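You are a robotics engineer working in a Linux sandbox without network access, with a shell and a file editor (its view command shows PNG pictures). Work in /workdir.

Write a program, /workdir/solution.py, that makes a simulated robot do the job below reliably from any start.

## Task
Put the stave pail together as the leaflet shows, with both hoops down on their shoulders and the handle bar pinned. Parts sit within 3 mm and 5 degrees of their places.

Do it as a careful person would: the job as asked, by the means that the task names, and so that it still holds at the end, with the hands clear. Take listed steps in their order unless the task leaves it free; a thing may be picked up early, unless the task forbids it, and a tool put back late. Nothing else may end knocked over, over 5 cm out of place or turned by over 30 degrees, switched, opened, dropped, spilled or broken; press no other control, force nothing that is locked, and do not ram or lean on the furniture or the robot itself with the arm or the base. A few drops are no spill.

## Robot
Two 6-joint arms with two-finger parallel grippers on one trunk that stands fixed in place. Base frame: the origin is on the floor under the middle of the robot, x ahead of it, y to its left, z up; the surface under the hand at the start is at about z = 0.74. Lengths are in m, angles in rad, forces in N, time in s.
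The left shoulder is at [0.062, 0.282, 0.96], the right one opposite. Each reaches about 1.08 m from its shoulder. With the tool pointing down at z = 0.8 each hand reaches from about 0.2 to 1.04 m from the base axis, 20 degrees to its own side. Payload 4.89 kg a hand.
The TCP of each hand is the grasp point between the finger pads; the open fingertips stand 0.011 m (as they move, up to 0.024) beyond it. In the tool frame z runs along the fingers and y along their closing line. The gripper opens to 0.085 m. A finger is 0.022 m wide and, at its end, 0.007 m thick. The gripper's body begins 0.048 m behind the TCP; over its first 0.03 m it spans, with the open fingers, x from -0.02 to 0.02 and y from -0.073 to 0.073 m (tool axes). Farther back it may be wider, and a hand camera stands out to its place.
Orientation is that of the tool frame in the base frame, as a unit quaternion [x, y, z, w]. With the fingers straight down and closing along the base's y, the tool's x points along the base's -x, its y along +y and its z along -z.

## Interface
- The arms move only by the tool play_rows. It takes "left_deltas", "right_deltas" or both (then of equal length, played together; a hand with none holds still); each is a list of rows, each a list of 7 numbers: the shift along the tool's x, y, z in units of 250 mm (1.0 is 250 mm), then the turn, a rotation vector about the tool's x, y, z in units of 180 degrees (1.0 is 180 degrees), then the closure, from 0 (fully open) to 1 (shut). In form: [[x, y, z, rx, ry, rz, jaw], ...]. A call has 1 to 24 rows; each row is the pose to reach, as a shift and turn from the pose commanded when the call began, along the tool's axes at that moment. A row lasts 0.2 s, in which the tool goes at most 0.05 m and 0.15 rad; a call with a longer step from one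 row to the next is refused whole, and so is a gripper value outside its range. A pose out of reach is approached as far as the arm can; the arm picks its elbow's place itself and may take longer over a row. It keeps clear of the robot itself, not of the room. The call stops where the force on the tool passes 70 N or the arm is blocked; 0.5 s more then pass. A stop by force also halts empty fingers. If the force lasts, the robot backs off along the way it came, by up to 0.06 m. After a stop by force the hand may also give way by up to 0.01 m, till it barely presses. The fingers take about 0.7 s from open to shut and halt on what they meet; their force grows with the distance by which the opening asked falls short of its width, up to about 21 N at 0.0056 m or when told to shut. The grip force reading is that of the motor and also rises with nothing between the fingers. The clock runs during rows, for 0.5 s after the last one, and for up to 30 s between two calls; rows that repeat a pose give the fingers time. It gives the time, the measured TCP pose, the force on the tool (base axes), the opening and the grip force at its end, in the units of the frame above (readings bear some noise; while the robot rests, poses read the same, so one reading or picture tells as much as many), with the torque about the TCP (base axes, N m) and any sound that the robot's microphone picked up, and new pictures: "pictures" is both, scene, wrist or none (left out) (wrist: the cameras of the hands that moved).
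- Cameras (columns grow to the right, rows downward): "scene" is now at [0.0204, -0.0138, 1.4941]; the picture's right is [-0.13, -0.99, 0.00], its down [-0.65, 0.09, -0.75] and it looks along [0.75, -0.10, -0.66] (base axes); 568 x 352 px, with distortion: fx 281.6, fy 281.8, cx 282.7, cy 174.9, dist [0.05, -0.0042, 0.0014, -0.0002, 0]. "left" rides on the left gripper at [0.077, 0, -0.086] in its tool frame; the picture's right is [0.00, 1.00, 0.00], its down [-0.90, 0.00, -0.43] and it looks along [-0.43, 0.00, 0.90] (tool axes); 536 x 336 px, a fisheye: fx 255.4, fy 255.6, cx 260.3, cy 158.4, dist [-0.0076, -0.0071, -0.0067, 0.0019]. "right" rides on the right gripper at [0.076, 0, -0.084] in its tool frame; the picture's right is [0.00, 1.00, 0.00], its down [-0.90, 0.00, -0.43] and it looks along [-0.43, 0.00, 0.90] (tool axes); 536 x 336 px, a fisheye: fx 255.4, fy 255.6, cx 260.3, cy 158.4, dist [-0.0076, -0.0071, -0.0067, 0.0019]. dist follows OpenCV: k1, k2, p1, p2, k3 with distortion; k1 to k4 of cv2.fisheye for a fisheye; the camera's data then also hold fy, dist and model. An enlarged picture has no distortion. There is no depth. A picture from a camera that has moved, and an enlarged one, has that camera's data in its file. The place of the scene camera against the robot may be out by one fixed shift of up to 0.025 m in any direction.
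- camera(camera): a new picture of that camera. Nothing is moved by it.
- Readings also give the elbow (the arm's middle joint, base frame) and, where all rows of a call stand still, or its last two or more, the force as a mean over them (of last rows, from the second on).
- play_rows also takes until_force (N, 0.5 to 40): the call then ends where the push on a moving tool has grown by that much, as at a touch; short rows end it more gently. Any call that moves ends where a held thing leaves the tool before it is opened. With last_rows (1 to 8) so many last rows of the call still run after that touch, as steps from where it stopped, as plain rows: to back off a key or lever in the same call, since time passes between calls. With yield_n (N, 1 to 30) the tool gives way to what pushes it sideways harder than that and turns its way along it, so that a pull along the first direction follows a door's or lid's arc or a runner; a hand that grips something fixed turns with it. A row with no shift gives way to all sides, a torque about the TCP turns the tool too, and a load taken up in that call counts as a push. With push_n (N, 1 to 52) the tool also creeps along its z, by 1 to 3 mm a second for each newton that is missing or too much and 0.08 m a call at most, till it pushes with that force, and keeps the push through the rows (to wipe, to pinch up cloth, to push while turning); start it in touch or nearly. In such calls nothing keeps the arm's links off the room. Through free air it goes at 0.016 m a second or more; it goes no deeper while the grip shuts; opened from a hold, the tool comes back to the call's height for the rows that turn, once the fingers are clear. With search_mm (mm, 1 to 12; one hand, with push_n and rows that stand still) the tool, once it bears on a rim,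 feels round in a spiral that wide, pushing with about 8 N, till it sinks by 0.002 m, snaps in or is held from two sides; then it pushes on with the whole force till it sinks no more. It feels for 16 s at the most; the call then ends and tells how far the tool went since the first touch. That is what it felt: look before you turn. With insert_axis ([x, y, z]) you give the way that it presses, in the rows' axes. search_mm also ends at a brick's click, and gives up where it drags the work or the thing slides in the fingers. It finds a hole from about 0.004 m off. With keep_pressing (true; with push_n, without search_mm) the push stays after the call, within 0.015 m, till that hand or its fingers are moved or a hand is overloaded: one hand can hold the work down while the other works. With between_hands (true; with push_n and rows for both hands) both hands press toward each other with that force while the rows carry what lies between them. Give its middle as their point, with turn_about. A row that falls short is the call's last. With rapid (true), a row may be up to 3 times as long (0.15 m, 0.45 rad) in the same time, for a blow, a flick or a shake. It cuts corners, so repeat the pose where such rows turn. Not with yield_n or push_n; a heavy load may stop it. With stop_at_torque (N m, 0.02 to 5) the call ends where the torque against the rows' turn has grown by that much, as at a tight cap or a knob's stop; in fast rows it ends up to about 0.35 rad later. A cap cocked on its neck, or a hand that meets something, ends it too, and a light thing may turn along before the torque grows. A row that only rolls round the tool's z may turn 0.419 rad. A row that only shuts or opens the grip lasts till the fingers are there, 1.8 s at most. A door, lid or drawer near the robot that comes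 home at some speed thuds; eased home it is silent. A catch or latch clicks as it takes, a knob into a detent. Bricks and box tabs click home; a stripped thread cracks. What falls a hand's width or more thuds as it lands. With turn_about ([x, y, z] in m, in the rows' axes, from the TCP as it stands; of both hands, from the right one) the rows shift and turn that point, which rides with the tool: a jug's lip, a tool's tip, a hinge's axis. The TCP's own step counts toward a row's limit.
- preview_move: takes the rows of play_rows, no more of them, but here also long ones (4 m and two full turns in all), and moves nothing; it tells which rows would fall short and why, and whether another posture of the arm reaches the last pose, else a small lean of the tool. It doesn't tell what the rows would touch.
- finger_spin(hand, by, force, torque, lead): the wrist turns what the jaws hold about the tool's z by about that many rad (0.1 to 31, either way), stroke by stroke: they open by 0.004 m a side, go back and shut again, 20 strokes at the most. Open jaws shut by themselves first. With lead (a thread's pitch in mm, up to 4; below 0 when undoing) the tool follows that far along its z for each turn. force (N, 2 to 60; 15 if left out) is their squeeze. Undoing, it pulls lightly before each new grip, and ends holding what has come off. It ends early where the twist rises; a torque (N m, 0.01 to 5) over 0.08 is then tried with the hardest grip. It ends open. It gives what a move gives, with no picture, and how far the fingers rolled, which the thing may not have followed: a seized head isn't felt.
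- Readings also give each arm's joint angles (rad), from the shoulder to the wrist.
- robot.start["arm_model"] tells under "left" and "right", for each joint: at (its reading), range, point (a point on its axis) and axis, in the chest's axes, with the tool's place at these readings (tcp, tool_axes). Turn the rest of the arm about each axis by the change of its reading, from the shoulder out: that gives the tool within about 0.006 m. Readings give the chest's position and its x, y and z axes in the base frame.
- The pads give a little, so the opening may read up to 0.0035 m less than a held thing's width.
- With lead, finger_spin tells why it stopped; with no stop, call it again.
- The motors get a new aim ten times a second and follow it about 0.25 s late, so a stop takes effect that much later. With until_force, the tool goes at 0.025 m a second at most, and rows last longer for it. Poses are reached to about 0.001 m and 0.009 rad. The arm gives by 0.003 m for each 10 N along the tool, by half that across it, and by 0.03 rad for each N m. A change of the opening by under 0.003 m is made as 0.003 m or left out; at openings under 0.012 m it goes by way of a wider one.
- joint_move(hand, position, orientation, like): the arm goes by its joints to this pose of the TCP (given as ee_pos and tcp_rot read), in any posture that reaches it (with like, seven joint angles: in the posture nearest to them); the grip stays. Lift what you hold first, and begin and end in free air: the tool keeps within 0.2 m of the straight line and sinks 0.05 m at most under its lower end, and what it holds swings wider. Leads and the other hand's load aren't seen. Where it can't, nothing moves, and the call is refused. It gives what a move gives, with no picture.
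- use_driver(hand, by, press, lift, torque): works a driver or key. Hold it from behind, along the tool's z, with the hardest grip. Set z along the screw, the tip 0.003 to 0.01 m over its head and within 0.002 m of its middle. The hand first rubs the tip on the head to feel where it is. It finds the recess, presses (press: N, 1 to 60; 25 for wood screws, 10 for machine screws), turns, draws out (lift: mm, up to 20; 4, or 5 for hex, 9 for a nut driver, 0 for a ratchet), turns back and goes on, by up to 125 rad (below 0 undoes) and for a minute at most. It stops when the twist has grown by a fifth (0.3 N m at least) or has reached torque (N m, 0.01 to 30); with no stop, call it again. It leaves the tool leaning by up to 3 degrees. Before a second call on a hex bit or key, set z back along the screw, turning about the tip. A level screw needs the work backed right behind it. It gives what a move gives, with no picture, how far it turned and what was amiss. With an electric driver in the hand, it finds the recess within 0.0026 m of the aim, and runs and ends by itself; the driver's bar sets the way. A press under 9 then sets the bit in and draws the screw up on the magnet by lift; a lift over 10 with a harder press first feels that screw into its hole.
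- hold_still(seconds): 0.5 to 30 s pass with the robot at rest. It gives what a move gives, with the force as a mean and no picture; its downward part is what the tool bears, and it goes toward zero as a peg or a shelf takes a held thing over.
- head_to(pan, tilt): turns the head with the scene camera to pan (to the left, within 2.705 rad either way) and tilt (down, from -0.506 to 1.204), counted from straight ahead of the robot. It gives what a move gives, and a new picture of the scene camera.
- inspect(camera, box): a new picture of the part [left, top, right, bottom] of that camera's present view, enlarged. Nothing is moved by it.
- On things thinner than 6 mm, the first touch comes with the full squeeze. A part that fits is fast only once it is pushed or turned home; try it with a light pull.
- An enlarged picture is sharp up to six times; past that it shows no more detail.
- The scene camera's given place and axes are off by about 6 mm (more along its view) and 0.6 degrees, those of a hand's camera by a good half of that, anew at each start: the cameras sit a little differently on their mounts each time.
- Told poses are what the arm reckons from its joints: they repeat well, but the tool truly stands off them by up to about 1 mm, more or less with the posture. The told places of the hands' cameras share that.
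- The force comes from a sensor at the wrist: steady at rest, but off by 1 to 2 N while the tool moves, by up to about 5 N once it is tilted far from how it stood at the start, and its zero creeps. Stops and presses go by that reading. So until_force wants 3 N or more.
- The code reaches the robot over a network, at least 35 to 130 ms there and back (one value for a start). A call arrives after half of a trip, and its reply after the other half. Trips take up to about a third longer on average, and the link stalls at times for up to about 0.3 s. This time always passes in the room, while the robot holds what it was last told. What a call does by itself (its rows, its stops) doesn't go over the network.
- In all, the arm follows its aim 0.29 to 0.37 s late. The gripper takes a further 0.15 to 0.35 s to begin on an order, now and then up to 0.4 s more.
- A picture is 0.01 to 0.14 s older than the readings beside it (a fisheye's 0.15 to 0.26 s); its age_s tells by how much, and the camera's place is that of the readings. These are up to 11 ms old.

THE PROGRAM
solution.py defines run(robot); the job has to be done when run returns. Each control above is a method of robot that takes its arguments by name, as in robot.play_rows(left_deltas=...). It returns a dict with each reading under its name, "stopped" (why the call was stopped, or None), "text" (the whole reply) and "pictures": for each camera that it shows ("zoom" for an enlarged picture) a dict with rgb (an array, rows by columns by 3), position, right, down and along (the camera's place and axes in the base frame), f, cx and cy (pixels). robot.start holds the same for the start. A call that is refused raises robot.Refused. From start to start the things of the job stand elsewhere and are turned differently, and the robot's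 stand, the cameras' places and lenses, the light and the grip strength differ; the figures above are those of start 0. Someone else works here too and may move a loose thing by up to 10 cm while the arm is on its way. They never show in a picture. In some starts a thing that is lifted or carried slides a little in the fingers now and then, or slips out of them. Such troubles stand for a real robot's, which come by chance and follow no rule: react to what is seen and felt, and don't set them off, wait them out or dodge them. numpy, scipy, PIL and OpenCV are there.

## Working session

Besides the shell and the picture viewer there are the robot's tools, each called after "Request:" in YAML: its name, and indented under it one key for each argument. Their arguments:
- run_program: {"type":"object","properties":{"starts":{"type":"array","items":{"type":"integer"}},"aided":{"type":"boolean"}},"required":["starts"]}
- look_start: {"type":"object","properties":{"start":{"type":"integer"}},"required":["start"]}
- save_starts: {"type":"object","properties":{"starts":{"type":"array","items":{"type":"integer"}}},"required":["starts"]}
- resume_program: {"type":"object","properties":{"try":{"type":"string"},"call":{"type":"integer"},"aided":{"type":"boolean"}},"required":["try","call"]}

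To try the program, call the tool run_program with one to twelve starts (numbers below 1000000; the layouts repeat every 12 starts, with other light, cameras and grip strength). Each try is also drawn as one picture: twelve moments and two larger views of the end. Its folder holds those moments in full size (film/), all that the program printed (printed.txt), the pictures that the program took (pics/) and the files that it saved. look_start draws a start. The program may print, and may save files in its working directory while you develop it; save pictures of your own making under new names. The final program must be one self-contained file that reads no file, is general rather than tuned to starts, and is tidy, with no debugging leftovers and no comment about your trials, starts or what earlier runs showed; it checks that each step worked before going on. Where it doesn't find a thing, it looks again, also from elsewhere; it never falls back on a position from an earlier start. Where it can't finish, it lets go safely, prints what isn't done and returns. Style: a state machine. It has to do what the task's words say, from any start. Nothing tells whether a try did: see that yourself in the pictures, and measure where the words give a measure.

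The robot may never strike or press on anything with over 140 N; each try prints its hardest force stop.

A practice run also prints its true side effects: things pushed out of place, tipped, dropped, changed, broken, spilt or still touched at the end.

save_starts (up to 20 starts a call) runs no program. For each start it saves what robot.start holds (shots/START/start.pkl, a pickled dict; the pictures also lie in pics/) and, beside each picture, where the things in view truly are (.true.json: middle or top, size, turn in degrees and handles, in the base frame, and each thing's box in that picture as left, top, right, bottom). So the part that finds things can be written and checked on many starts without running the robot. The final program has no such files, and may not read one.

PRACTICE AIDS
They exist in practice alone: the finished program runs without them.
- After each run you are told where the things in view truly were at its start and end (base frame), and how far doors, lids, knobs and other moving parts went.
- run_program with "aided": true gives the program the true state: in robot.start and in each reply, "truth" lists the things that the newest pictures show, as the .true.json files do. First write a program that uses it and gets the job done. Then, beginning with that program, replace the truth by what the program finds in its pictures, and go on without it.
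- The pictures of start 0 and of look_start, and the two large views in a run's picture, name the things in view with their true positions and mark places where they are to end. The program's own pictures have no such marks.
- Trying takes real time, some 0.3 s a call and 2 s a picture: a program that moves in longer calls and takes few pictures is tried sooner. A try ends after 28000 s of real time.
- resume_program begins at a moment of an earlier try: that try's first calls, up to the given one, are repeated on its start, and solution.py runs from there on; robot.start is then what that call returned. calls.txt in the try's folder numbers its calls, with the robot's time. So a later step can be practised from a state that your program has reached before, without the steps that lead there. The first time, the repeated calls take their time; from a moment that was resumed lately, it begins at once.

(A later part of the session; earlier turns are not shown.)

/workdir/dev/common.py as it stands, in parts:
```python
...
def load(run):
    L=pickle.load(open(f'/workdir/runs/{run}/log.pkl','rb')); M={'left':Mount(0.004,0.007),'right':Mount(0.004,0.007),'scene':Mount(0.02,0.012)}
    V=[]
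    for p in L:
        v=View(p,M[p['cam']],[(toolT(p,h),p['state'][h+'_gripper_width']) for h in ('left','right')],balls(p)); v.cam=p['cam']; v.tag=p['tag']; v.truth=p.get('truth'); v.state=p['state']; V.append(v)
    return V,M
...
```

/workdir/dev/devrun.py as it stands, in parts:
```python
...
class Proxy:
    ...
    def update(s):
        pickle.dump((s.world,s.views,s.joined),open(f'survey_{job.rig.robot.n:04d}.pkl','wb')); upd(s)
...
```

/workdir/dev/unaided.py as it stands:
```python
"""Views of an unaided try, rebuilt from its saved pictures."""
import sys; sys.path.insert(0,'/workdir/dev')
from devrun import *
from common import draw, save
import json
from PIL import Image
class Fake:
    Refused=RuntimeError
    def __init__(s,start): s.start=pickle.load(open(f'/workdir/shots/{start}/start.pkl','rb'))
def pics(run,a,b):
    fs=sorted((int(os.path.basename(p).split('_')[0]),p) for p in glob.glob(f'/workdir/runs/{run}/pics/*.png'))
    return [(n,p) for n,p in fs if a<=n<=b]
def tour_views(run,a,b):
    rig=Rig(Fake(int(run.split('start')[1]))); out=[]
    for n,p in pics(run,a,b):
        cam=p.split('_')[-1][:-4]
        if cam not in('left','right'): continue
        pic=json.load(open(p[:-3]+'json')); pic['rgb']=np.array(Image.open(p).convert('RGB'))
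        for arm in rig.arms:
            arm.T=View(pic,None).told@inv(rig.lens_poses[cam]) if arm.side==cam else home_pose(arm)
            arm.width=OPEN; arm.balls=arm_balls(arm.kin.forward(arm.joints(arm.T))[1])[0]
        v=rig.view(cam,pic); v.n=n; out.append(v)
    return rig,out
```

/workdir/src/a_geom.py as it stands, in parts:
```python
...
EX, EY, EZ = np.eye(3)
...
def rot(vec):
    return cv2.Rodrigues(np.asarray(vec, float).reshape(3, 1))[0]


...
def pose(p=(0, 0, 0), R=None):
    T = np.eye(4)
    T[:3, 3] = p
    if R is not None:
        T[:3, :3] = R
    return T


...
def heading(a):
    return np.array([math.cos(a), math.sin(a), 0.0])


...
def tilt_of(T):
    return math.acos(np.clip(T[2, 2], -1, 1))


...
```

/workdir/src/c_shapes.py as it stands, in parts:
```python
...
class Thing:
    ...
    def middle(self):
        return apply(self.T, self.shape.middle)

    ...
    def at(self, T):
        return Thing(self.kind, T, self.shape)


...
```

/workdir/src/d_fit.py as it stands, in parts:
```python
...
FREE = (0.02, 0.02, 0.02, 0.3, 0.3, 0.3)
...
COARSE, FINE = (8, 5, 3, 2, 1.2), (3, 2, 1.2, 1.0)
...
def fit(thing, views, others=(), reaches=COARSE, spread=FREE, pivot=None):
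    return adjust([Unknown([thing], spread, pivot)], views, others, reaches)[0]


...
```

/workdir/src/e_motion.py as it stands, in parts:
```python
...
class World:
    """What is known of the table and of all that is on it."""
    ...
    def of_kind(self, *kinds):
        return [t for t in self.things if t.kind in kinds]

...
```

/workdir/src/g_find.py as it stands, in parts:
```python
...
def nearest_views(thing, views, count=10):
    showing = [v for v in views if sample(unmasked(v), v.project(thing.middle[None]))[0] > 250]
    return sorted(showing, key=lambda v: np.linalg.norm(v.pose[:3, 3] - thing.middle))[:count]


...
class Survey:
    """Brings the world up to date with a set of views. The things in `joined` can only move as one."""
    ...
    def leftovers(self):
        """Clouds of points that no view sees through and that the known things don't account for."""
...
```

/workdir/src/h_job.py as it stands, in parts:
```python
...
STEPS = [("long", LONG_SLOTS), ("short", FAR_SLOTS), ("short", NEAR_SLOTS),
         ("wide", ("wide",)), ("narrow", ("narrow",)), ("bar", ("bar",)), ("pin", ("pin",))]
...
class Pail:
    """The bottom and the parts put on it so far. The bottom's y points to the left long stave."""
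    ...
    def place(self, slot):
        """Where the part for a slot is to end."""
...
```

```bash
cd /workdir; cat src/e_motion.py
```

```text
from d_fit import *  # dev

# ---------------------------------------------------------------- the robot

class Trouble(Exception):
    """A step did not go as planned; looking again may mend it."""


class Arm:
    def __init__(self, side, start):
        chest = pose(start["chest position"], tidy(np.array(start["chest axes"]).T))
        self.side = side
        self.kin = Kinematics(start["arm_model"][side], chest)
        self.base = apply(chest, self.kin.base * self.kin.mirror)
        self.opening = OPEN
        self.load = self.grip = None
        self.trail = []
        self.read(start)

    def read(self, reply):
        value = lambda name: np.array(reply[self.side + "_" + name], float)
        self.T = pose(value("ee_pos"), Rotation.from_quat(value("tcp_rot")).as_matrix())
        self.width, self.force = float(value("gripper_width")), value("force")
        self.balls = arm_balls(self.kin.forward(value("joint angles")[Kinematics.JOINTS])[1])[0]
        if self.load:
            self.load.T = self.T @ self.grip

    def reaches(self, poses):
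        return self.kin.inverse(poses)[1].all()

    def joints(self, T):
        return self.kin.inverse(T)[0][0]

    def holding(self, T):
        """The tool pose that brings the load to T."""
        return T @ inv(self.grip)


class Rig:
    """The robot's controls in terms of poses in the base frame."""

    def __init__(self, robot):
        self.robot = robot
        self.arms = [Arm(side, robot.start) for side in ("left", "right")]
        self.mounts = {"left": Mount(0.004, 0.007), "right": Mount(0.004, 0.007), "scene": Mount(0.02, 0.012)}
        self.lenses = {name: self.view(name, robot.start["pictures"][name]) for name in self.mounts}
        self.lens_poses = {arm.side: inv(arm.T) @ self.lenses[arm.side].told for arm in self.arms}

    def other(self, arm):
        return self.arms[1 - self.arms.index(arm)]

    def absorb(self, reply):
        for arm in self.arms:
            arm.read(reply)
        return reply["stopped"]

    def play(self, arm, poses, **options):
        """Run through the poses and come to rest on the last. Gives the reason of a stop, or None."""
        poses = list(poses) + [poses[-1]]
        for k in range(0, len(poses), 24):
            rows = [[*(d[:3] / 0.25), *(d[3:] / math.pi), 1 - arm.opening / OPEN]
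                    for d in (twist(arm.T, T) for T in poses[k:k + 24])]
            try:
                reply = self.robot.play_rows(**{arm.side + "_deltas": np.array(rows).tolist()}, **options)
            except self.robot.Refused as refusal:
                raise Trouble(f"a move was refused: {refusal}")
            way = [arm.T] + poses[k:k + 24]
            stop = self.absorb(reply)
            arm.trail += way[:np.argmin([np.dot(gap(T, arm.T), (1, 0.1)) for T in way]) + 1]
            if stop:
                return stop
        return None

    def run(self, arm, poses, **options):
        stop = self.play(arm, poses, **options)
        if stop:
            raise Trouble(stop)

    def slide(self, arm, *goals, step=0.02):
        """Straight lines through free air."""
        self.run(arm, straight([arm.T, *goals], step))

    def withdraw(self, arm, *goals):
        """Straight lines out into free air, from where there is no way to retrace."""
        try:
            self.slide(arm, *goals)
        finally:
            arm.trail = []

    def feel(self, arm, *goals, force=4.0, step=0.005):
        """Straight lines that end at a touch. Tells whether there was one."""
        stop = self.play(arm, straight([arm.T, *goals], step), until_force=force)
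        if stop and "as much as was asked" not in stop:
            raise Trouble(stop)
        return bool(stop)

    def set_jaws(self, arm, opening):
        arm.opening = min(opening, OPEN)
        self.play(arm, [arm.T])

    def aim_head(self, target):
        x, y, z = target - self.lenses["scene"].pose[:3, 3]
        reply = self.robot.head_to(pan=math.atan2(y, x), tilt=min(math.atan2(-z, math.hypot(x, y)), 1.2))
        self.absorb(reply)
        return self.picture("scene")

    def view(self, camera, picture):
        return View(picture, self.mounts[camera], [(arm.T, arm.width) for arm in self.arms],
                    [ball for arm in self.arms for ball in zip(arm.balls, 1.15 * BALL_RADII)])

    def picture(self, camera):
        self.lenses[camera] = self.view(camera, self.robot.camera(camera=camera)["pictures"][camera])
        return self.lenses[camera]

    def lens(self, camera):
        """The camera as it now stands, without a new picture."""
        lens = self.lenses[camera]
        for arm in self.arms:
            if arm.side == camera:
                lens.told = arm.T @ self.lens_poses[camera]
        return lens

    def zoom(self, camera, points, margin=0.012):
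        """An enlarged picture of the points, as a list of one view, or of none if they are out of sight."""
        lens = self.lens(camera)
        px = lens.project(points)
        px = px[lens.inside(px) & ((points - lens.pose[:3, 3]) @ lens.pose[:3, 2] > 0)]
        if len(px) < max(1, len(points) // 5):
            return []
        border = margin * lens.focal[0] / np.linalg.norm(points.mean(0) - lens.pose[:3, 3])
        low, high = px.min(0) - border, px.max(0) + border
        half = np.minimum(np.maximum((high - low) / 2, max(high - low) / 3.2), lens.size / 2 - 1)
        half = np.maximum(half, 30)
        centre = np.clip((low + high) / 2, half, lens.size - 1 - half)
        box = np.r_[centre - half, centre + half].round().astype(int).tolist()
        view = self.view(camera, self.robot.inspect(camera=camera, box=box)["pictures"]["zoom"])
        if "gain" in lens.cache:
            view.cache["gain"] = lens.cache["gain"]
        return [view]


def straight(poses, step):
    rows = []
    for A, B in zip(poses, poses[1:]):
        shift, turn = gap(A, B)
        n = max(1, math.ceil(max(shift / step, turn / min(0.12, 6 * step))))
        rows += [between(A, B, k / n) for k in range(1, n + 1)]
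    return rows


# ------------------------------------------------------- clearance and routes

class World:
    """What is known of the table and of all that is on it."""

    def __init__(self):
        self.table_z = 0.74
        self.table = np.array([[0.0, -9.0], [9.0, 9.0]])
        self.things = []
        self.clutter = np.zeros((0, 3))
        self.drags = []

    def room_gaps(self, pts):
        """Distances to the table top and to the walls behind the table and to its right."""
        return np.minimum(pts[..., 2] - self.table_z,
                          np.minimum(self.table[1, 0] - pts[..., 0], pts[..., 1] - self.table[0, 1]) + 0.05)

    def exposure(self, pts):
        """By how much a part that is dropped from there may bounce past the table's edge."""
        inside = np.minimum(pts[..., :2] - self.table[0], self.table[1, 1] - pts[..., 1:2]).min(-1)
        return np.maximum(0.1 + 0.7 * (pts[..., 2] - self.table_z) - inside, 0)

    def of_kind(self, *kinds):
        return [t for t in self.things if t.kind in kinds]

    def ground(self, point):
        """The height at which a stave would stand there."""
        in_rack = any(np.all(np.abs(apply(inv(rack.T), point)[:2]) < RACK[:2]) for rack in self.of_kind("rack"))
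        return self.table_z + RACK[2] * in_rack

    def changed(self, gone=(), come=()):
        world = copy.copy(self)
        world.things = [t for t in self.things if t not in gone] + list(come)
        return world


MARGIN = 0.025


class Space:
    """The clearance of an arm among the things. `beside` is the other arm, where it is to count."""

    def __init__(self, world, skip=(), beside=None):
        self.world = world
        clouds = [t.skin for t in world.things if t not in skip] + [world.clutter, TRUNK]
        self.balls, self.radii = TRUNK, np.full(len(TRUNK), TRUNK_RADIUS)
        if beside:
            clouds.append(apply(beside.T, gripper_skin(round(beside.width / MM))))
            self.balls, self.radii = np.vstack([TRUNK, beside.balls]), np.r_[self.radii, BALL_RADII]
        self.points = np.vstack(clouds)
        self.tree = cKDTree(self.points, balanced_tree=False, compact_nodes=False)

    def near(self, pts, cap):
        return np.minimum(self.tree.query(pts, distance_upper_bound=cap)[0], cap)

    def load_gap(self, shape, T, cap=MARGIN):
        return self.near(apply(T, shape.sparse), cap).min()

    def hand_gap(self, T, width, cap=MARGIN):
        """The gripper against the things."""
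        local = apply(inv(T), self.points)
        local = local[(local[:, 2] < 0.025 + cap) & (np.abs(local[:, 1]) < 0.075 + cap)
                      & (np.abs(local[:, 0] - 0.023) < 0.08 + cap) & (local[:, 2] > -0.205 - cap)]
        slim = (local[:, 2] > cap - 0.075) & (np.abs(local[:, 0]) > 0.02 + cap)
        return gripper_gaps(local[~slim], width).min(initial=cap)

    def arm_gaps(self, kin, q, width, cap=MARGIN):
        """For rows of joint angles: the links against everything, and the gripper against the robot."""
        T, links = kin.forward(q)
        balls = arm_balls(links)
        gaps = np.minimum(self.near(balls, cap + 0.07), self.world.room_gaps(balls)) - BALL_RADII
        foreign = np.linalg.norm(balls[:, 1:, None] - self.balls, axis=3) - BALL_RADII[1:, None] - self.radii
        robot = np.concatenate([balls[:, :13], np.broadcast_to(self.balls, (len(T),) + self.balls.shape)], 1)
        hand = gripper_gaps((robot - T[:, None, :3, 3]) @ T[:, :3, :3], width) - np.r_[BALL_RADII[:13], self.radii]
        return np.minimum(np.minimum(gaps.min(1), foreign.min((1, 2))), np.minimum(hand.min(1), cap))

    def gaps(self, kin, q, width, carried=None):
        """For rows of joint angles: the least clearance of all, and the height of the lowest point over the table."""
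        T = kin.forward(q)[0]
        place = lambda pts: pts @ T[:, :3, :3].transpose(0, 2, 1) + T[:, None, :3, 3]
        corners = gripper_corners(width)
        body = place(corners.reshape(-1, 3))
        gaps = self.arm_gaps(kin, q, width)
        if carried is not None:
            load = place(carried)
            body = np.concatenate([body, load], 1)
            robot = np.linalg.norm(load[:, ::10, None] - self.balls, axis=3) - self.radii
            gaps = np.minimum(gaps, np.minimum(self.near(load, MARGIN).min(1), robot.min((1, 2))))
        gaps = np.minimum(gaps, self.world.room_gaps(body).min(1))
        radii = np.linalg.norm(corners[:, -1] - corners[:, 0], axis=1) / 2
        rough = (self.near(place(corners.mean(1)), MARGIN + radii.max()) - radii).min(1)
        for k in np.nonzero(rough < gaps)[0]:
            gaps[k] = min(gaps[k], self.hand_gap(T[k], width))
        return gaps, body[..., 2].min(1) - self.world.table_z


class Route:
    """A way for one arm through free air, made of straight pieces in joint space."""

    CRUISE = 0.15
    WEIGHTS = np.array([3, 3, 2.5, 1.3, 1.3, 1])

    def __init__(self, space, arm, goal):
        self.space, self.arm, self.kin = space, arm, arm.kin
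        self.width = arm.width if arm.load else max(arm.width, arm.opening)
        self.carried = apply(arm.grip, arm.load.shape.sparse) if arm.load else None
        self.ends = np.array([arm.T, goal])
        self.joints = self.kin.inverse(self.ends)[0]
        self.end_gaps, self.end_heights = space.gaps(self.kin, self.joints, self.width, self.carried)

    def piece(self, a, b, fineness=0.015):
        T = self.kin.forward(np.linspace(a, b, 7))[0]
        length = sum(max(shift + 0.15 * turn, 0.3 * turn) for shift, turn in map(gap, T, T[1:]))
        return np.linspace(a, b, max(2, math.ceil(length / fineness) + 1))

    def clear(self, q, high, widening):
        """Whether the rows keep the margin; near its ends the way may be as tight and as low as they are."""
        gaps, heights = self.space.gaps(self.kin, q, self.width, self.carried)
        away = self.kin.forward(q)[0][:, None, :3, 3] - self.ends[:, :3, 3]
        eased = np.minimum(self.end_gaps, np.maximum(self.end_gaps - 3 * MM, 0.6 * self.end_gaps)) - 0.5 * MM
        need = np.minimum((eased + widening * np.linalg.norm(away, axis=2)).min(1), MARGIN - MM)
        floor = (self.end_heights - 0.02 + 1.2 * np.linalg.norm(away[..., :2], axis=2)).min(1)
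        return (gaps >= need) & ((heights >= np.minimum(floor, self.CRUISE)) | (not high))

    def waypoints(self, count):
        """The two ends, raised poses near them, and random postures between those."""
        backs = (0, 0.06, 0.15, -0.06, -0.11) if self.arm.load else (0, 0.06, 0.15)
        raised = [shifted(T, up * EZ + back * unit((self.arm.base - T[:3, 3]) * [1, 1, 0]))
                  for T in self.ends for up in (0.06, 0.13, 0.2) for back in backs]
        raised += [shifted(T, up * EZ + 0.025 * heading(a)) for T in self.ends for up in (0.05, 0.14) for a in range(6)]
        q, ok = self.kin.inverse(raised)
        pool = np.vstack([self.joints, q[ok], self.kin.inverse(home_pose(self.arm))[0]])
        random = np.random.default_rng(count)
        a, b = pool[random.integers(len(pool), size=(2, count))]
        mixed = a + random.random((count, 6)) * (b - a) + random.normal(0, 0.15, (count, 6))
        back, ok = self.kin.inverse(self.kin.forward(mixed)[0])
        return np.vstack([pool, mixed[ok & (np.abs(back - mixed).max(1) < 0.01)]])

    def blocked(self, a, b, rules):
        """A posture on the piece that is not clear, or None."""
        rows = self.piece(a, b)
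        for some in (rows[1::4], rows):
            bad = some[~self.clear(some, *rules)]
            if len(bad):
                return bad[len(bad) // 2]
        return None

    def risks(self, q):
        """For rows of joint angles: how much dearer a way gets there by holding its load high and near the edge."""
        if self.carried is None:
            return np.zeros(len(q))
        return self.space.world.exposure((self.kin.forward(q)[0] @ pose(self.carried.mean(0)))[:, :3, 3]) / 0.05

    def search(self, count, patience, *rules):
        """Try the shortest chain of waypoints; a blocked piece makes all pieces that pass near there dearer."""
        q = self.waypoints(count)
        q = q[self.clear(q, *rules) | (np.arange(len(q)) < 2)]
        spans = (q - q[:, None]) * self.WEIGHTS
        lengths = np.linalg.norm(spans, axis=2) + 1e-6
        risks = self.risks(q)
        cost, tried = lengths * (1 + (risks + risks[:, None]) / 2) + 0.25, np.eye(len(q), dtype=bool)
        for _ in range(patience):
            before = csgraph.dijkstra(cost, indices=1, return_predecessors=True)[1]
            if before[0] < 0:
                break
            path = [0]
            while path[-1] != 1:
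                path.append(before[path[-1]])
            untried = [(a, b) for a, b in zip(path, path[1:]) if not tried[a, b]]
            if not untried:
                return q[path]
            a, b = untried[-1]
            tried[a, b] = tried[b, a] = True
            bad = self.blocked(q[a], q[b], rules)
            if bad is not None:
                to = ((bad - q) * self.WEIGHTS)[:, None]
                share = np.clip((to * spans).sum(2) / lengths ** 2, 0, 1)[..., None]
                cost += ~tried * np.exp(-((to - share * spans) ** 2).sum(2) / 0.1)
                cost[a, b] = cost[b, a] = 0
        return None

    def rows(self):
        for attempt in ((10, 140, True, 0.08), (20, 80, False, 0.03), (120, 300, False, 0.01)):
            path = self.search(*attempt)
            if path is not None:
                break
        else:
            raise Trouble(f"the {self.arm.side} arm finds no free way")
        rows = []
        for a, b in zip(path, path[1:]):
            q = self.piece(a, b)
            T = self.kin.forward(q)[0]
            gaps = self.space.gaps(self.kin, q, self.width, self.carried)[0]
            steps = np.array(list(map(gap, T, T[1:])))
            pace = np.clip(np.minimum(gaps[1:], gaps[:-1]) / MARGIN, 0.4, 1)
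            time = np.r_[0, np.cumsum(np.maximum(steps[:, 0] / 0.042, steps[:, 1] / 0.13) / pace)]
            marks = np.linspace(0, time[-1], math.ceil(time[-1]) + 1)[1:]
            rows += list(self.kin.forward(a + np.outer(np.interp(marks, time, np.linspace(0, 1, len(q))), b - a))[0])
        return rows[:-1] + [self.ends[1]]


def home_pose(arm):
    """Drawn back and aside, so that the camera sees the middle of the table beside the fingers."""
    return pose([0.46, 0.43 * arm.kin.sign, 1.15], rot(0.3 * arm.kin.sign * EZ) @ rot(-0.2 * EY) @ DOWN)
```

```bash
cd /workdir; cp -r src src_bak9; cat > dev/t60.py <<'E'
from unaided import *
rig,views=tour_views('061_start121',941,966)
print(len(views))
w=World(); P=Pail(Thing('bottom',pose([0.776,0.033,0.74],rot(math.radians(11)*EZ))))
for k,sl in [(k,sl) for k,slots in STEPS for sl in slots][:13]: P.parts[sl]=Thing(k,P.place(sl))
w.things=P.members; w.table=pickle.load(open('/workdir/dev/found1.pkl','rb'))[0]
t=time.time(); s=Survey(w,views,P.members); s.update(); print(time.time()-t)
for t in w.things:
    if t not in P.members: print(t.kind,t.middle,round(t.score,2),round(tilt_of(t.T),2))
pickle.dump((w,views,P.members),open('/workdir/dev/s121.pkl','wb'))
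cl=s.leftovers(); print([(len(c),c.mean(0)) for c in cl])
E
cd dev; python t60.py
```

```text
13
29.19547390937805
leaflet [1.1309 0.0863 0.8705] 0.7 0.0
rack [0.8531 0.2405 0.7498] 0.76 0.0
rack [ 0.8716 -0.2164  0.7498] 0.72 0.0
narrow [ 0.7654 -0.2596  0.7475] 0.45 0.0
bar [0.6392 0.0715 0.7472] 0.85 0.05
block [ 0.6347 -0.0958  0.751 ] 0.86 0.0
pin [0.5717 0.013  0.7468] 0.83 1.57
[(206, array([ 0.8442, -0.0512,  0.7586])), (6416, array([ 1.1332, -0.4878,  0.7894])), (168, array([1.0404, 0.1783, 0.8022]))]
```

```bash
cd /workdir; cat > dev/t61.py <<'E'
from unaided import *
w,views,J=pickle.load(open('/workdir/dev/s121.pkl','rb'))
h=w.of_kind('narrow')[0]; others=[t for t in w.things if t is not h]
vs=nearest_views(h,views)
for reaches in (COARSE,(14,10)+COARSE):
  t0=time.time()
  g=h.at(h.T); print('flat free',round(fit(g,vs,others,reaches,FREE),2),g.middle,round(tilt_of(g.T),2))
  for tilt in (0.15,0.35):
    for a in np.arange(6)*math.pi/3:
        foot=h.T[:3,3]+0.078*heading(a)
        g=h.at(pose(foot,rot(tilt*heading(a+math.pi/2)))@pose(-foot)@h.T); z=g.middle[2]
        print(tilt,round(a,1),round(z,3),round(fit(g,vs,others,reaches,FREE),2),g.middle,round(tilt_of(g.T),2))
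  print(time.time()-t0)
E
cd dev; python t61.py; sed -n 1,170p ../src/a_geom.py | head -90
```

```text
flat free 0.72 [ 0.7644 -0.2566  0.7566] 0.14
0.15 0.0 0.759 0.72 [ 0.7645 -0.2565  0.7566] 0.13
0.15 1.0 0.759 0.72 [ 0.7645 -0.2565  0.7566] 0.13
0.15 2.1 0.759 0.72 [ 0.7644 -0.2565  0.7566] 0.14
0.15 3.1 0.759 0.72 [ 0.7644 -0.2566  0.7566] 0.14
0.15 4.2 0.759 0.71 [ 0.7644 -0.2566  0.7565] 0.14
0.15 5.2 0.759 0.71 [ 0.7644 -0.2566  0.7566] 0.14
0.35 0.0 0.774 0.47 [ 0.7695 -0.2564  0.7577] 0.03
0.35 1.0 0.774 0.6 [ 0.7648 -0.2552  0.758 ] 0.07
0.35 2.1 0.774 0.51 [ 0.7634 -0.2558  0.7613] 0.16
0.35 3.1 0.774 0.69 [ 0.7644 -0.2559  0.7577] 0.15
0.35 4.2 0.774 0.46 [ 0.7624 -0.2568  0.7624] 0.22
0.35 5.2 0.774 0.35 [ 0.7666 -0.2574  0.7617] 0.11
0.8962521553039551
flat free 0.72 [ 0.7644 -0.2566  0.7566] 0.14
0.15 0.0 0.759 0.72 [ 0.7644 -0.2566  0.7566] 0.14
0.15 1.0 0.759 0.72 [ 0.7644 -0.2565  0.7566] 0.14
0.15 2.1 0.759 0.72 [ 0.7644 -0.2566  0.7566] 0.14
0.15 3.1 0.759 0.72 [ 0.7644 -0.2566  0.7566] 0.14
0.15 4.2 0.759 0.71 [ 0.7644 -0.2566  0.7566] 0.14
0.15 5.2 0.759 0.71 [ 0.7644 -0.2566  0.7566] 0.14
0.35 0.0 0.774 0.72 [ 0.7644 -0.2565  0.7566] 0.14
0.35 1.0 0.774 0.72 [ 0.7644 -0.2565  0.7566] 0.14
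0.35 2.1 0.774 0.71 [ 0.7644 -0.2566  0.7566] 0.14
0.35 3.1 0.774 0.72 [ 0.7644 -0.2566  0.7566] 0.14
0.35 4.2 0.774 0.71 [ 0.7644 -0.2566  0.7566] 0.14
0.35 5.2 0.774 0.71 [ 0.7644 -0.2566  0.7566] 0.14
1.0417473316192627
import contextlib
import copy
import functools
import itertools
import math

import cv2
import numpy as np
from scipy import ndimage
from scipy.sparse import csgraph
from scipy.spatial import ConvexHull, cKDTree
from scipy.spatial.transform import Rotation

# ---------------------------------------------------------------- geometry

EX, EY, EZ = np.eye(3)
DOWN = np.diag([-1.0, 1.0, -1.0])


def unit(v):
    v = np.asarray(v, float)
    return v / (np.linalg.norm(v, axis=-1, keepdims=True) + 1e-12)


def rot(vec):
    return cv2.Rodrigues(np.asarray(vec, float).reshape(3, 1))[0]


def rotvec(R):
    return Rotation.from_matrix(R).as_rotvec()


def pose(p=(0, 0, 0), R=None):
    T = np.eye(4)
    T[:3, 3] = p
    if R is not None:
        T[:3, :3] = R
    return T


def turned(vec):
    return pose(R=rot(vec))


def inv(T):
    return pose(-T[:3, :3].T @ T[:3, 3], T[:3, :3].T)


def apply(T, pts):
    return pts @ T[:3, :3].T + T[:3, 3]


def shifted(T, d):
    return pose(T[:3, 3] + d, T[:3, :3])


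def nudged(T, d):
    """T moved by the twist d (shift, then rotation vector) in its own axes."""
    return T @ pose(d[:3], rot(d[3:]))


def twist(A, B):
    D = inv(A) @ B
    return np.r_[D[:3, 3], rotvec(D[:3, :3])]


def gap(A, B):
    d = twist(A, B)
    return np.linalg.norm(d[:3]), np.linalg.norm(d[3:])


def between(A, B, t):
    return nudged(A, twist(A, B) * t)


def frame(z, x):
    z = unit(z)
    x = unit(x - z * (x @ z))
    return np.column_stack([x, np.cross(z, x), z])


def heading(a):
    return np.array([math.cos(a), math.sin(a), 0.0])


def yaw_of(T):
    return math.atan2(T[1, 0], T[0, 0])


def tilt_of(T):
```

```bash
cd /workdir; cat dev/ed.py; cat dev/spoilbar.py; cat dev/fresh.py; cat dev/regress.py; cat dev/regall; ls dev/queue.json; ls runs/061_start121 | head; tail -5 runs/061_start121/calls.txt; grep -n "held thing" runs/061_start121/calls.txt | cut -c1-200
```

```text
def sub(f,a,b):
    f='/workdir/'+f; s=open(f).read(); assert s.count(a)==1,(f,a[:60],s.count(a)); open(f,'w').write(s.replace(a,b))
def between(f,a,b,new):
    f='/workdir/'+f; s=open(f).read(); i=s.index(a); j=s.index(b,i) if b else len(s); open(f,'w').write(s[:i]+new+s[j:])
A,B,C,D,E,F,G,H=['src/'+n+'.py' for n in 'a_geom b_camera c_shapes d_fit e_motion f_grasp g_find h_job'.split()]
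import sys
sys.path.insert(0,'/workdir/dev')
from devrun import *
def spoil(job,by):
    keep=Pail.shortfall
    Pail.shortfall=lambda s,bar: keep(s,bar)-by-BAR_PLAY
    job.slide_bar(); Pail.shortfall=keep
    bar=job.pail.parts['bar']; bar.T=bar.T@pose(by*EX)
    log('SPOILT',by)
def run(robot):
    job,state=resume(robot,'037_start62',462)
    drive(job,state,lambda j,s:s==j.choose)
    spoil(job,0.008)
    drive(job,job.inspect,lambda j,s:s==j.finish)
    spoil(job,0.0045)
    drive(job,job.inspect)
import sys
sys.path.insert(0,'/workdir/dev')
from devrun import *
def run(robot): fresh(robot)
from common import *
def regress(cases,key,dirs,reach=2.5e-3):
    """cases: (thing,views,others). key(edges)->family array rows; dirs(edges)->(n,k,3) local directions"""
    rows={}
    for t,views,oth in cases:
        for o in outlines(t,views,oth):
            c,rate,off,clear=o.search(reach); loc=rate@(inv(o.view.pose)@t.T)[:3,:3]
            J=np.einsum('nkj,nj->nk',dirs(o.edges),loc)*o.scale
            for f,j,y,w in zip(map(tuple,key(o.edges)),J,off*o.scale*1000,clear): rows.setdefault(f,[]).append(np.r_[j,y,w])
    for f in sorted(rows):
        R=np.array(rows[f]); J,y,w0=R[:,:-2],R[:,-2],R[:,-1]; d=np.zeros(J.shape[1])
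        if len(R)<15: continue
        for b in (2,1,0.6,0.4,0.4):
            w=w0/(1+((y-J@d)/b)**2)**2; H=(J.T*w)@J+0.5*np.eye(len(d)); d=np.linalg.solve(H,(J.T*w)@y)
        print('  ',np.array(f),len(R),'d',d.round(2),'+-',np.sqrt(np.diag(np.linalg.inv(H))).round(2),'inl',(w.sum()/len(R)).round(2))
if __name__=='__main__':
    K,MT=pickle.load(open('oracle10.pkl','rb')); V7,M7=load('007_start10')
    for c in M7: M7[c].T=MT[c]
    th=[Thing(k,T) for k,T in K]; Z=[v for v in V7 if 'full' not in v.tag]
    import devrun
    extra=[]
    for n in (14,17,22): extra+=pickle.load(open(f'../runs/011_start10/adj_{n:04d}.pkl','rb'))[1]
    for k in('wide','narrow','bottom'):
        t=[x for x in th if x.kind==k][0]; vs=[v for v in Z if v.tag==k]+(extra if k=='bottom' else [])
        print(k,adjust([Unknown([t],(0.002,0.002,0.0001,0.001,0.001,0.03))],vs,th,FINE,'jitter'))
        def key(e):
            r=np.hypot(e[:,0],e[:,1]); return np.column_stack([np.where(r>0.07,(r*1000).round(1),0),(e[:,2]*1000).round(1)])
        regress([(t,vs,th)],key,lambda e:np.stack([unit(e[:,:3]*[1,1,0]),0*e[:,:3]+EZ],1),3.5e-3)
#!/bin/bash
cd /workdir/dev; export OMP_NUM_THREADS=1 OPENBLAS_NUM_THREADS=1
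python reg.py 0 2 $1 > /tmp/e1.txt 2>&1 &  python reg.py 1 2 $1 > /tmp/e2.txt 2>&1; wait; cat /tmp/e1.txt /tmp/e2.txt | cut -c1-330
dev/queue.json
calls.txt
film
film.png
pics
printed.txt
solution.py
928 1611.7 s inspect
929 1611.8 s inspect
930 1611.9 s inspect
931 1613.3 s play_rows
932 1617.0 s play_rows
```

```bash
cd /workdir; sed -n 880,934p runs/061_start121/calls.txt | tr '\n' ';'; ls runs/061_start121/pics | sort -n | sed -n '/^8[5-9][0-9]_/p;/^9[0-3][0-9]_/p' | grep png | tr '\n' ' '; cat dev/zs.py
```

```text
880 1517.2 s inspect;881 1522.1 s play_rows;882 1525.9 s play_rows;883 1525.9 s inspect;884 1526.0 s inspect;885 1526.1 s inspect;886 1527.4 s play_rows;887 1531.1 s play_rows;888 1532.3 s play_rows;889 1534.2 s play_rows;890 1534.3 s camera;891 1537.0 s play_rows;892 1537.1 s camera;893 1539.2 s play_rows;894 1539.2 s camera;895 1541.5 s play_rows;896 1541.7 s camera;897 1544.0 s play_rows;898 1544.1 s camera;899 1547.5 s play_rows;900 1547.5 s camera;901 1553.1 s play_rows;902 1553.2 s camera;903 1557.1 s play_rows;904 1559.2 s play_rows;905 1559.3 s camera;906 1562.1 s play_rows;907 1562.2 s camera;908 1564.7 s play_rows;909 1564.7 s camera;910 1567.0 s play_rows;911 1567.1 s camera;912 1570.5 s play_rows;913 1570.5 s camera;914 1576.1 s play_rows;915 1576.2 s camera;916 1577.4 s play_rows;917 1581.3 s play_rows;918 1601.2 s head_to;919 1601.3 s camera;920 1602.2 s inspect;921 1602.3 s inspect;922 1602.4 s inspect;923 1602.8 s inspect;924 1602.9 s inspect;925 1603.0 s inspect;926 1607.9 s play_rows;927 1611.7 s play_rows;928 1611.7 s inspect;929 1611.8 s inspect;930 1611.9 s inspect;931 1613.3 s play_rows;932 1617.0 s play_rows;851_left.png 853_left.png 855_left.png 857_left.png 859_left.png 861_left.png 863_left.png 866_right.png 868_right.png 870_right.png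 872_right.png 874_right.png 876_right.png 879_scene.png 880_scene.png 881_zoom.png 882_zoom.png 883_zoom.png 884_zoom.png 885_zoom.png 886_zoom.png 889_zoom.png 890_zoom.png 891_zoom.png 896_left.png 898_left.png 900_left.png 902_left.png 904_left.png 906_left.png 908_left.png 911_right.png 913_right.png 915_right.png 917_right.png 919_right.png 921_right.png 924_scene.png 925_scene.png 926_zoom.png 927_zoom.png 928_zoom.png 929_zoom.png 930_zoom.png 931_zoom.png 934_zoom.png 935_zoom.png 936_zoom.png """zs.py RUN first last [H] [pick]: enlarged pictures by file number; pick = which of each triple (e.g. 01)"""
import sys,glob,cv2,numpy as np
run,a,b=sys.argv[1],int(sys.argv[2]),int(sys.argv[3]); H=int(sys.argv[4]) if len(sys.argv)>4 else 260; pick=sys.argv[5] if len(sys.argv)>5 else '012'
fs=sorted((int(p.split('/')[-1].split('_')[0]),p) for p in glob.glob(f'/workdir/runs/{run}/pics/*_zoom.png'))
fs=[(n,p) for n,p in fs if a<=n<=b]; out=[];k=0;prev=-9
for n,p in fs:
    k=k+1 if n==prev+1 and k<2 else 0; prev=n
    if str(k) in pick:
        i=cv2.imread(p); i=cv2.resize(i,(i.shape[1]*H//i.shape[0],H),interpolation=cv2.INTER_AREA); cv2.putText(i,str(n),(3,14),0,0.5,(0,255,255),1); out.append(i)
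rows=[[]]
for im in out:
    if sum(i.shape[1] for i in rows[-1])+im.shape[1]>1750 and rows[-1]: rows.append([])
    rows[-1].append(im)
rows=[np.hstack(r) for r in rows]; w=max(r.shape[1] for r in rows)
cv2.imwrite('/workdir/v/a.png',np.vstack([np.pad(r,((0,0),(0,w-r.shape[1]),(0,0))) for r in rows]))
```

```bash
cd /workdir; for r in runs/*; do echo $r $(ls $r/ck_* 2>/dev/null | wc -l) $(wc -l < $r/calls.txt) $(du -sm $r | cut -f1); done; df -h /workdir | tail -1; cat dev/pat.py; python dev/pat.py 061_start114
```

```text
runs/002_start7 0 11 5
runs/004_start10 0 17 9
runs/005_start10 0 65 23
runs/006_start0 0 58 16
runs/006_start1 0 58 16
runs/006_start10 0 58 16
runs/006_start11 0 58 16
runs/006_start2 0 58 16
runs/006_start3 0 58 16
runs/006_start4 0 58 16
runs/006_start5 0 58 16
runs/006_start6 0 58 16
runs/006_start7 0 58 16
runs/006_start8 0 58 16
runs/006_start9 0 58 16
runs/007_start10 0 93 2
runs/008_start10 0 1
runs/009_start10 0 37 5
runs/010_start10 0 32 2
runs/011_start10 4 29 21
runs/012_start10 22 166 89
runs/013_start10 24 198 114
runs/014_start10 15 306 67
runs/015_start10 7 363 36
runs/016_start10 0 337 2
runs/017_start10 0 333 2
runs/018_start10 0 333 2
runs/019_start10 0 333 2
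runs/020_start10 0 333 2
runs/021_start10 0 333 2
runs/022_start10 14 458 58
runs/023_start10 0 406 2
runs/024_start10 9 385 41
runs/025_start10 0 403 2
runs/026_start10 15 484 73
runs/027_start14 69 491 294
runs/027_start17 71 865 373
runs/027_start20 96 1066 464
runs/027_start22 73 571 317
runs/028_start20 0 426 7
runs/029_start22 0 123 4
runs/030_start24 137 1445 673
runs/030_start25 102 1096 458
runs/030_start28 90 844 433
runs/030_start30 112 1583 616
runs/031_start24 0 168 2
runs/032_start37 79 634 348
runs/032_start40 76 679 359
runs/032_start42 71 825 344
runs/032_start43 85 771 387
runs/033_start45 74 551 323
runs/033_start47 71 524 308
runs/033_start48 78 757 369
runs/033_start54 109 1709 661
runs/034_start47 2 402 10
runs/035_start47 4 412 17
runs/036_start51 0 578 2
runs/036_start53 0 532 2
runs/036_start56 0 685 2
runs/036_start58 0 508 2
runs/037_start56 70 505 302
runs/037_start60 83 847 397
runs/037_start62 74 578 326
runs/037_start66 99 1214 507
runs/038_start72 0 1136 2
runs/038_start73 0 751 2
runs/038_start74 0 560 2
runs/038_start75 0 911 2
runs/039_start75 0 754 2
runs/040_start75 22 1624 313
runs/041_start75 2 813 16
runs/042_start75 7 850 40
runs/043_start76 0 633 2
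runs/043_start77 0 529 2
runs/043_start78 0 1533 2
runs/043_start79 0 842 2
runs/043_start80 0 574 2
runs/043_start81 0 759 2
runs/044_start7 0 45 2
runs/045_start7 0 51 4
runs/046_start62 21 612 99
runs/047_start62 3 486 6
runs/048_start62 19 603 85
runs/049_start62 13 596 70
runs/050_start82 0 505 2
runs/050_start83 0 533 2
runs/050_start84 0 789 2
runs/050_start85 0 627 2
runs/050_start86 0 691 2
runs/050_start87 0 707 2
runs/051_start87 0 241 5
runs/052_start87 28 256 126
runs/053_start88 0 1682 2
runs/053_start89 0 520 2
runs/053_start90 0 1503 2
runs/053_start91 0 854 2
runs/053_start92 0 594 2
runs/053_start93 0 600 2
runs/055_start88 0 393 2
runs/056_start66 25 433 151
runs/056_start79 15 219 86
runs/056_start90 22 347 127
runs/056_start91 15 220 86
runs/057_start94 0 615 115
runs/057_start95 0 551 97
runs/057_start96 0 844 115
runs/057_start97 0 626 100
runs/057_start98 0 770 116
runs/057_start99 0 741 120
runs/058_start98 9 868 76
runs/059_start100 0 681 118
runs/059_start101 0 615 102
runs/059_start102 0 942 135
runs/059_start103 0 680 122
runs/059_start104 0 640 104
runs/059_start105 0 506 90
runs/060_start106 0 494 92
runs/060_start107 0 536 97
runs/060_start108 0 110
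runs/060_start109 0 120
runs/060_start110 0 622 109
runs/060_start111 0 641 98
runs/061_start114 0 1218 184
runs/061_start115 0 800 151
runs/061_start120 0 1228 176
runs/061_start121 0 932 143
/dev/vda        252G   15G   67G  18% /
import sys,os
d='/workdir/runs/'+sys.argv[1]
L=[l.split() for l in open(d+'/calls.txt') if l[0].isdigit()]
s='';out=[]
for l in L:
    c={'play_rows':'p','inspect':'i','camera':'c','head_to':'h'}.get(l[3],'?')
    if int(l[0])%100==1: out.append(s); s=f'{l[0]:>4} {l[1]:>7} '
    s+=c
out.append(s); print('\n'.join(out))
f=sorted((int(x.split('_')[0]),x.split('_')[1][0]) for x in os.listdir(d+'/pics') if x.endswith('png'))
print(' '.join(f'{n}{c}' for (n,c),(m,e) in zip(f[1:],f) if (c=='z' and n!=m+1) or (c=='s' and e!='s')))

   1     1.1 hcppcpcpcpcpcpcpcpcpcpcppcpcpcppcpcpcpcpcpcpcpcpcpcppcpcpcppppcpcpcpcpcpcpcpcpcpcppcpcpcppcpcpcpcpcp
 101   172.2 cpcpcpcpcppcpcpcpphciiippiiippppiiippppppiippiiippppiiipppppppiippiiipppppppppcpcpcpcpcpcpcpcpcpcppc
 201   366.5 pcpcppcpcpcpcpcpcpcpcpcpcppcpcpcpphciiippiiipppppppppcpcpcpcpcpcpcpcpcpcppcpcpcppcpcpcpcpcpcpcpcpcpc
 301   547.5 ppcpcpcpphciiippiiipppppppppcpcpcpcpcpcpcpcpcpcppcpcpcppcpcpcpcpcpcpcpcpcpcppcpcpcpphciiippiiipppppp
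 401   773.6 pppcpcpcpcpcpcpcpcpcpcppcpcpcppcpcpcpcpcpcpcpcpcpcppcpcpcpphciiippiiipppppppppcpcpcpcpcpcpcpcpcpcppc
 501   953.5 pcpcppcpcpcpcpcpcpcpcpcpcppcpcpcpphciiippiiippppiiipppppppiiippiiippppiiippppppiippiippppiippiiipppp
 601  1127.9 ppiiipiiippppiiippiiippppiippiiippppppiiippiiippppiiipppiiippppiiipiiippppiiippiippppiipiiippppiiipp
 701  1260.7 iippppiipiiippppiiippiiippppiiipiiippppiiippiippppiipiiippppiiippiiippppiiipiiippppiiippiiippppiippi
 801  1391.7 iippppiiippiiippppiiipiiippppiiipppiiippppppppcpcpcpcpcpcpcpcpcpcppcpcpcppcpcpcpcpcpcpcpcpcpcppcpcpc
 901  1552.9 pphciiipppiiippppppppcpcpcpcpcpcpcpcpcpcppcpcpcppcpcpcpcpcpcpcpcpcpcppcpcpcpphciiippiiippppiiippiiip
1001  1759.9 pppppiiippiiippppiiippiiippppiiipppiiippppppiippiiippppiiippiiippppiiipiiippiiipppiiippiiippppiiippp
1101  1903.0 ppppppiiippiiippppiiipiiippiiipppiiipppiiippppiiippiiippiiipppppiiippppiiipppppiiippiippppiippiiippi
1201  2045.8 iippiiippiiippiipp
0s 141s 149z 156z 166z 171z 178z 189z 194z 267s 274z 346s 353z 424s 431z 501s 508z 578s 585z 592z 602z 607z 614z 624z 628z 634z 638z 647z 651z 658z 664z 671z 675z 684z 689z 696z 702z 710z 714z 721z 726z 732z 735z 742z 747z 753z 757z 764z 769z 776z 780z 787z 792z 798z 801z 809z 814z 821z 825z 832z 837z 844z 848z 855z 860z 868z 872z 879z 885z 953s 961z 1029s 1036z 1043z 1048z 1057z 1062z 1069z 1074z 1081z 1087z 1097z 1101z 1108z 1113z 1120z 1124z 1129z 1135z 1140z 1147z 1159z 1165z 1172z 1176z 1181z 1187z 1193z 1200z 1205z 1210z 1218z 1225z 1233z 1239z 1245z 1249z 1254z 1259z 1264z 1269zbash: runs/008_start10/calls.txt: No such file or directory
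bash: runs/060_start108/calls.txt: No such file or directory
bash: runs/060_start109/calls.txt: No such file or directory
```

```bash
cd /workdir; python dev/pat.py 060_start106; grep -n "pick wide\|pick narrow\|pick .* wide\|pick .* narrow\|pick .* bar\|pick .* pin" runs/037_start62/log.txt runs/033_start45/log.txt runs/033_start47/log.txt runs/037_start56/log.txt | cut -c1-200; ls runs/037_start62/ck* | tail -30 | xargs -n1 basename | tr '\n' ' '
```

```text
   1     1.1 hcppcpcpcpcpcpcpcpcpcpcppcpcpcppcpcpcpcpcpcpcpcpcpcppcpcpcpphciiippiiippppiiipiiippppiiippiiippppiii
 101   165.6 ppiiippppppiiipiiippppiiippiiippppiipiiippppiiippiiippppiiippiiippppiiippiiippppiiippiiippppiiippiii
 201   309.8 ppppiiipiiippppiiippiiippppiiipiiippppiiippiiippppiiipiiippppiiippiiippppiiippiiippppiiippiiippppiii
 301   440.7 ppiiippppiiippiiippppiiipiiippppiiippiiippppiiipiiippppiiippiiippppiiipiiippiiipppiiippiiippppiiipii
 401   566.4 ippiiipppiiippiiippppiiipiiippiiipppppiiippppiiipppppiiipppiiippppiiipiiippiiippiiippiiippiipp
0s 74s 82z 90z 94z 102z 108z 116z 122z 132z 136z 144z 150z 157z 161z 168z 174z 181z 187z 194z 200z 207z 213z 220z 226z 233z 237z 240z 245z 250z 258z 262z 270z 275z 282z 287z 294z 299z 307z 312z 319z 325z 332z 338z 345z 350z 358z 362z 369z 374z 382z 386z 393z 399z 406z 410z 415z 421z 427z 434z 438z 443z 449z 455z 462z 466z 471z 480z 487z 495z 502z 509z 513z 518z 523z 528z 533z
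runs/037_start62/log.txt:189:[367] t=506 cpu=69 pick left wide [0.58  0.383 0.752] final=True cost=0.8 along=[ 0. -0. -1.] closing=[ 0.  1. -0.] z=37 open=22 park=False
runs/037_start62/log.txt:205:[394] t=539 cpu=76 pick right narrow [ 0.589 -0.269  0.748] final=True cost=0.8 along=[-0. -0. -1.] closing=[-0.26  0.97  0.  ] z=30 open=22 park=False
runs/037_start62/log.txt:222:[421] t=572 cpu=79 pick left bar [0.532 0.15  0.748] final=True cost=1.1 along=[ 0.34  0.   -0.94] closing=[0. 1. 0.] z=21 open=50 park=False
runs/037_start62/log.txt:241:[465] t=628 cpu=85 pick right pin [ 0.555 -0.13   0.747] final=True cost=0.9 along=[-0.91 -0.   -0.42] closing=[-0. -1. -0.] z=50 open=34 park=False
runs/037_start62/log.txt:255:[544] t=765 cpu=116 pick right pin [ 0.606 -0.094  0.747] final=True cost=0.9 along=[-0.91 -0.   -0.42] closing=[-0. -1. -0.] z=50 open=34 park=False
runs/033_start45/log.txt:196:[378] t=538 cpu=64 pick left wide [0.659 0.415 0.752] final=True cost=0.7 along=[-0. -0. -1.] closing=[-0.26  0.97  0.  ] z=37 open=22 park=False
runs/033_start45/log.txt:222:[430] t=604 cpu=73 pick left narrow [ 0.649 -0.294  0.748] final=True cost=0.8 along=[-0.  0. -1.] closing=[0.26 0.97 0.  ] z=30 open=22 park=False
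runs/033_start45/log.txt:239:[457] t=641 cpu=78 pick right bar [0.598 0.121 0.747] final=False cost=5.0 along=[ 0.  0. -1.] closing=[0. 1. 0.] z=20 open=34 park=False
runs/033_start45/log.txt:262:[517] t=731 cpu=84 pick right pin [ 0.807 -0.038  0.747] final=True cost=3.1 along=[-0.97 -0.   -0.26] closing=[0. 1. 0.] z=47 open=27 park=False
runs/033_start47/log.txt:187:[375] t=543 cpu=68 pick left wide [0.548 0.393 0.752] final=True cost=0.8 along=[-0. -0. -1.] closing=[-0.5   0.87  0.  ] z=37 open=22 park=False
runs/033_start47/log.txt:203:[402] t=578 cpu=74 pick left narrow [ 0.592 -0.191  0.748] final=True cost=0.7 along=[-0.  0. -1.] closing=[0.5  0.87 0.  ] z=30 open=22 park=False
runs/033_start47/log.txt:219:[429] t=611 cpu=78 pick right bar [ 0.473 -0.113  0.748] final=False cost=5.0 along=[ 0.  0. -1.] closing=[0. 1. 0.] z=20 open=34 park=False
runs/033_start47/log.txt:242:[489] t=705 cpu=86 pick left pin [0.491 0.196 0.747] final=True cost=1.4 along=[-0.57 -0.   -0.82] closing=[-0. -1. -0.] z=56 open=34 park=False
runs/037_start56/log.txt:188:[374] t=503 cpu=68 pick left wide [0.59  0.41  0.752] final=True cost=0.8 along=[-0. -0. -1.] closing=[-0.5   0.87  0.  ] z=37 open=22 park=False
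runs/037_start56/log.txt:204:[401] t=536 cpu=73 pick right narrow [ 0.586 -0.308  0.748] final=True cost=0.8 along=[ 0. -0. -1.] closing=[ 0.26  0.97 -0.  ] z=30 open=22 park=False
runs/037_start56/log.txt:220:[428] t=571 cpu=78 pick left bar [0.538 0.171 0.748] final=True cost=1.3 along=[ 0.34  0.   -0.94] closing=[0. 1. 0.] z=21 open=50 park=False
runs/037_start56/log.txt:239:[473] t=635 cpu=86 pick right pin [ 0.526 -0.14   0.747] final=True cost=0.9 along=[-0.91 -0.   -0.42] closing=[-0. -1. -0.] z=50 open=34 park=False
ck_0319.pkl ck_0331.pkl ck_0337.pkl ck_0340.pkl ck_0343.pkl ck_0355.pkl ck_0361.pkl ck_0364.pkl ck_0367.pkl ck_0379.pkl ck_0384.pkl ck_0391.pkl ck_0394.pkl ck_0406.pkl ck_0411.pkl ck_0418.pkl ck_0421.pkl ck_0433.pkl ck_0438.pkl ck_0453.pkl ck_0462.pkl ck_0465.pkl ck_0475.pkl ck_0476.pkl ck_0541.pkl ck_0544.pkl ck_0556.pkl ck_0562.pkl ck_0573.pkl ck_0576.pkl 
```

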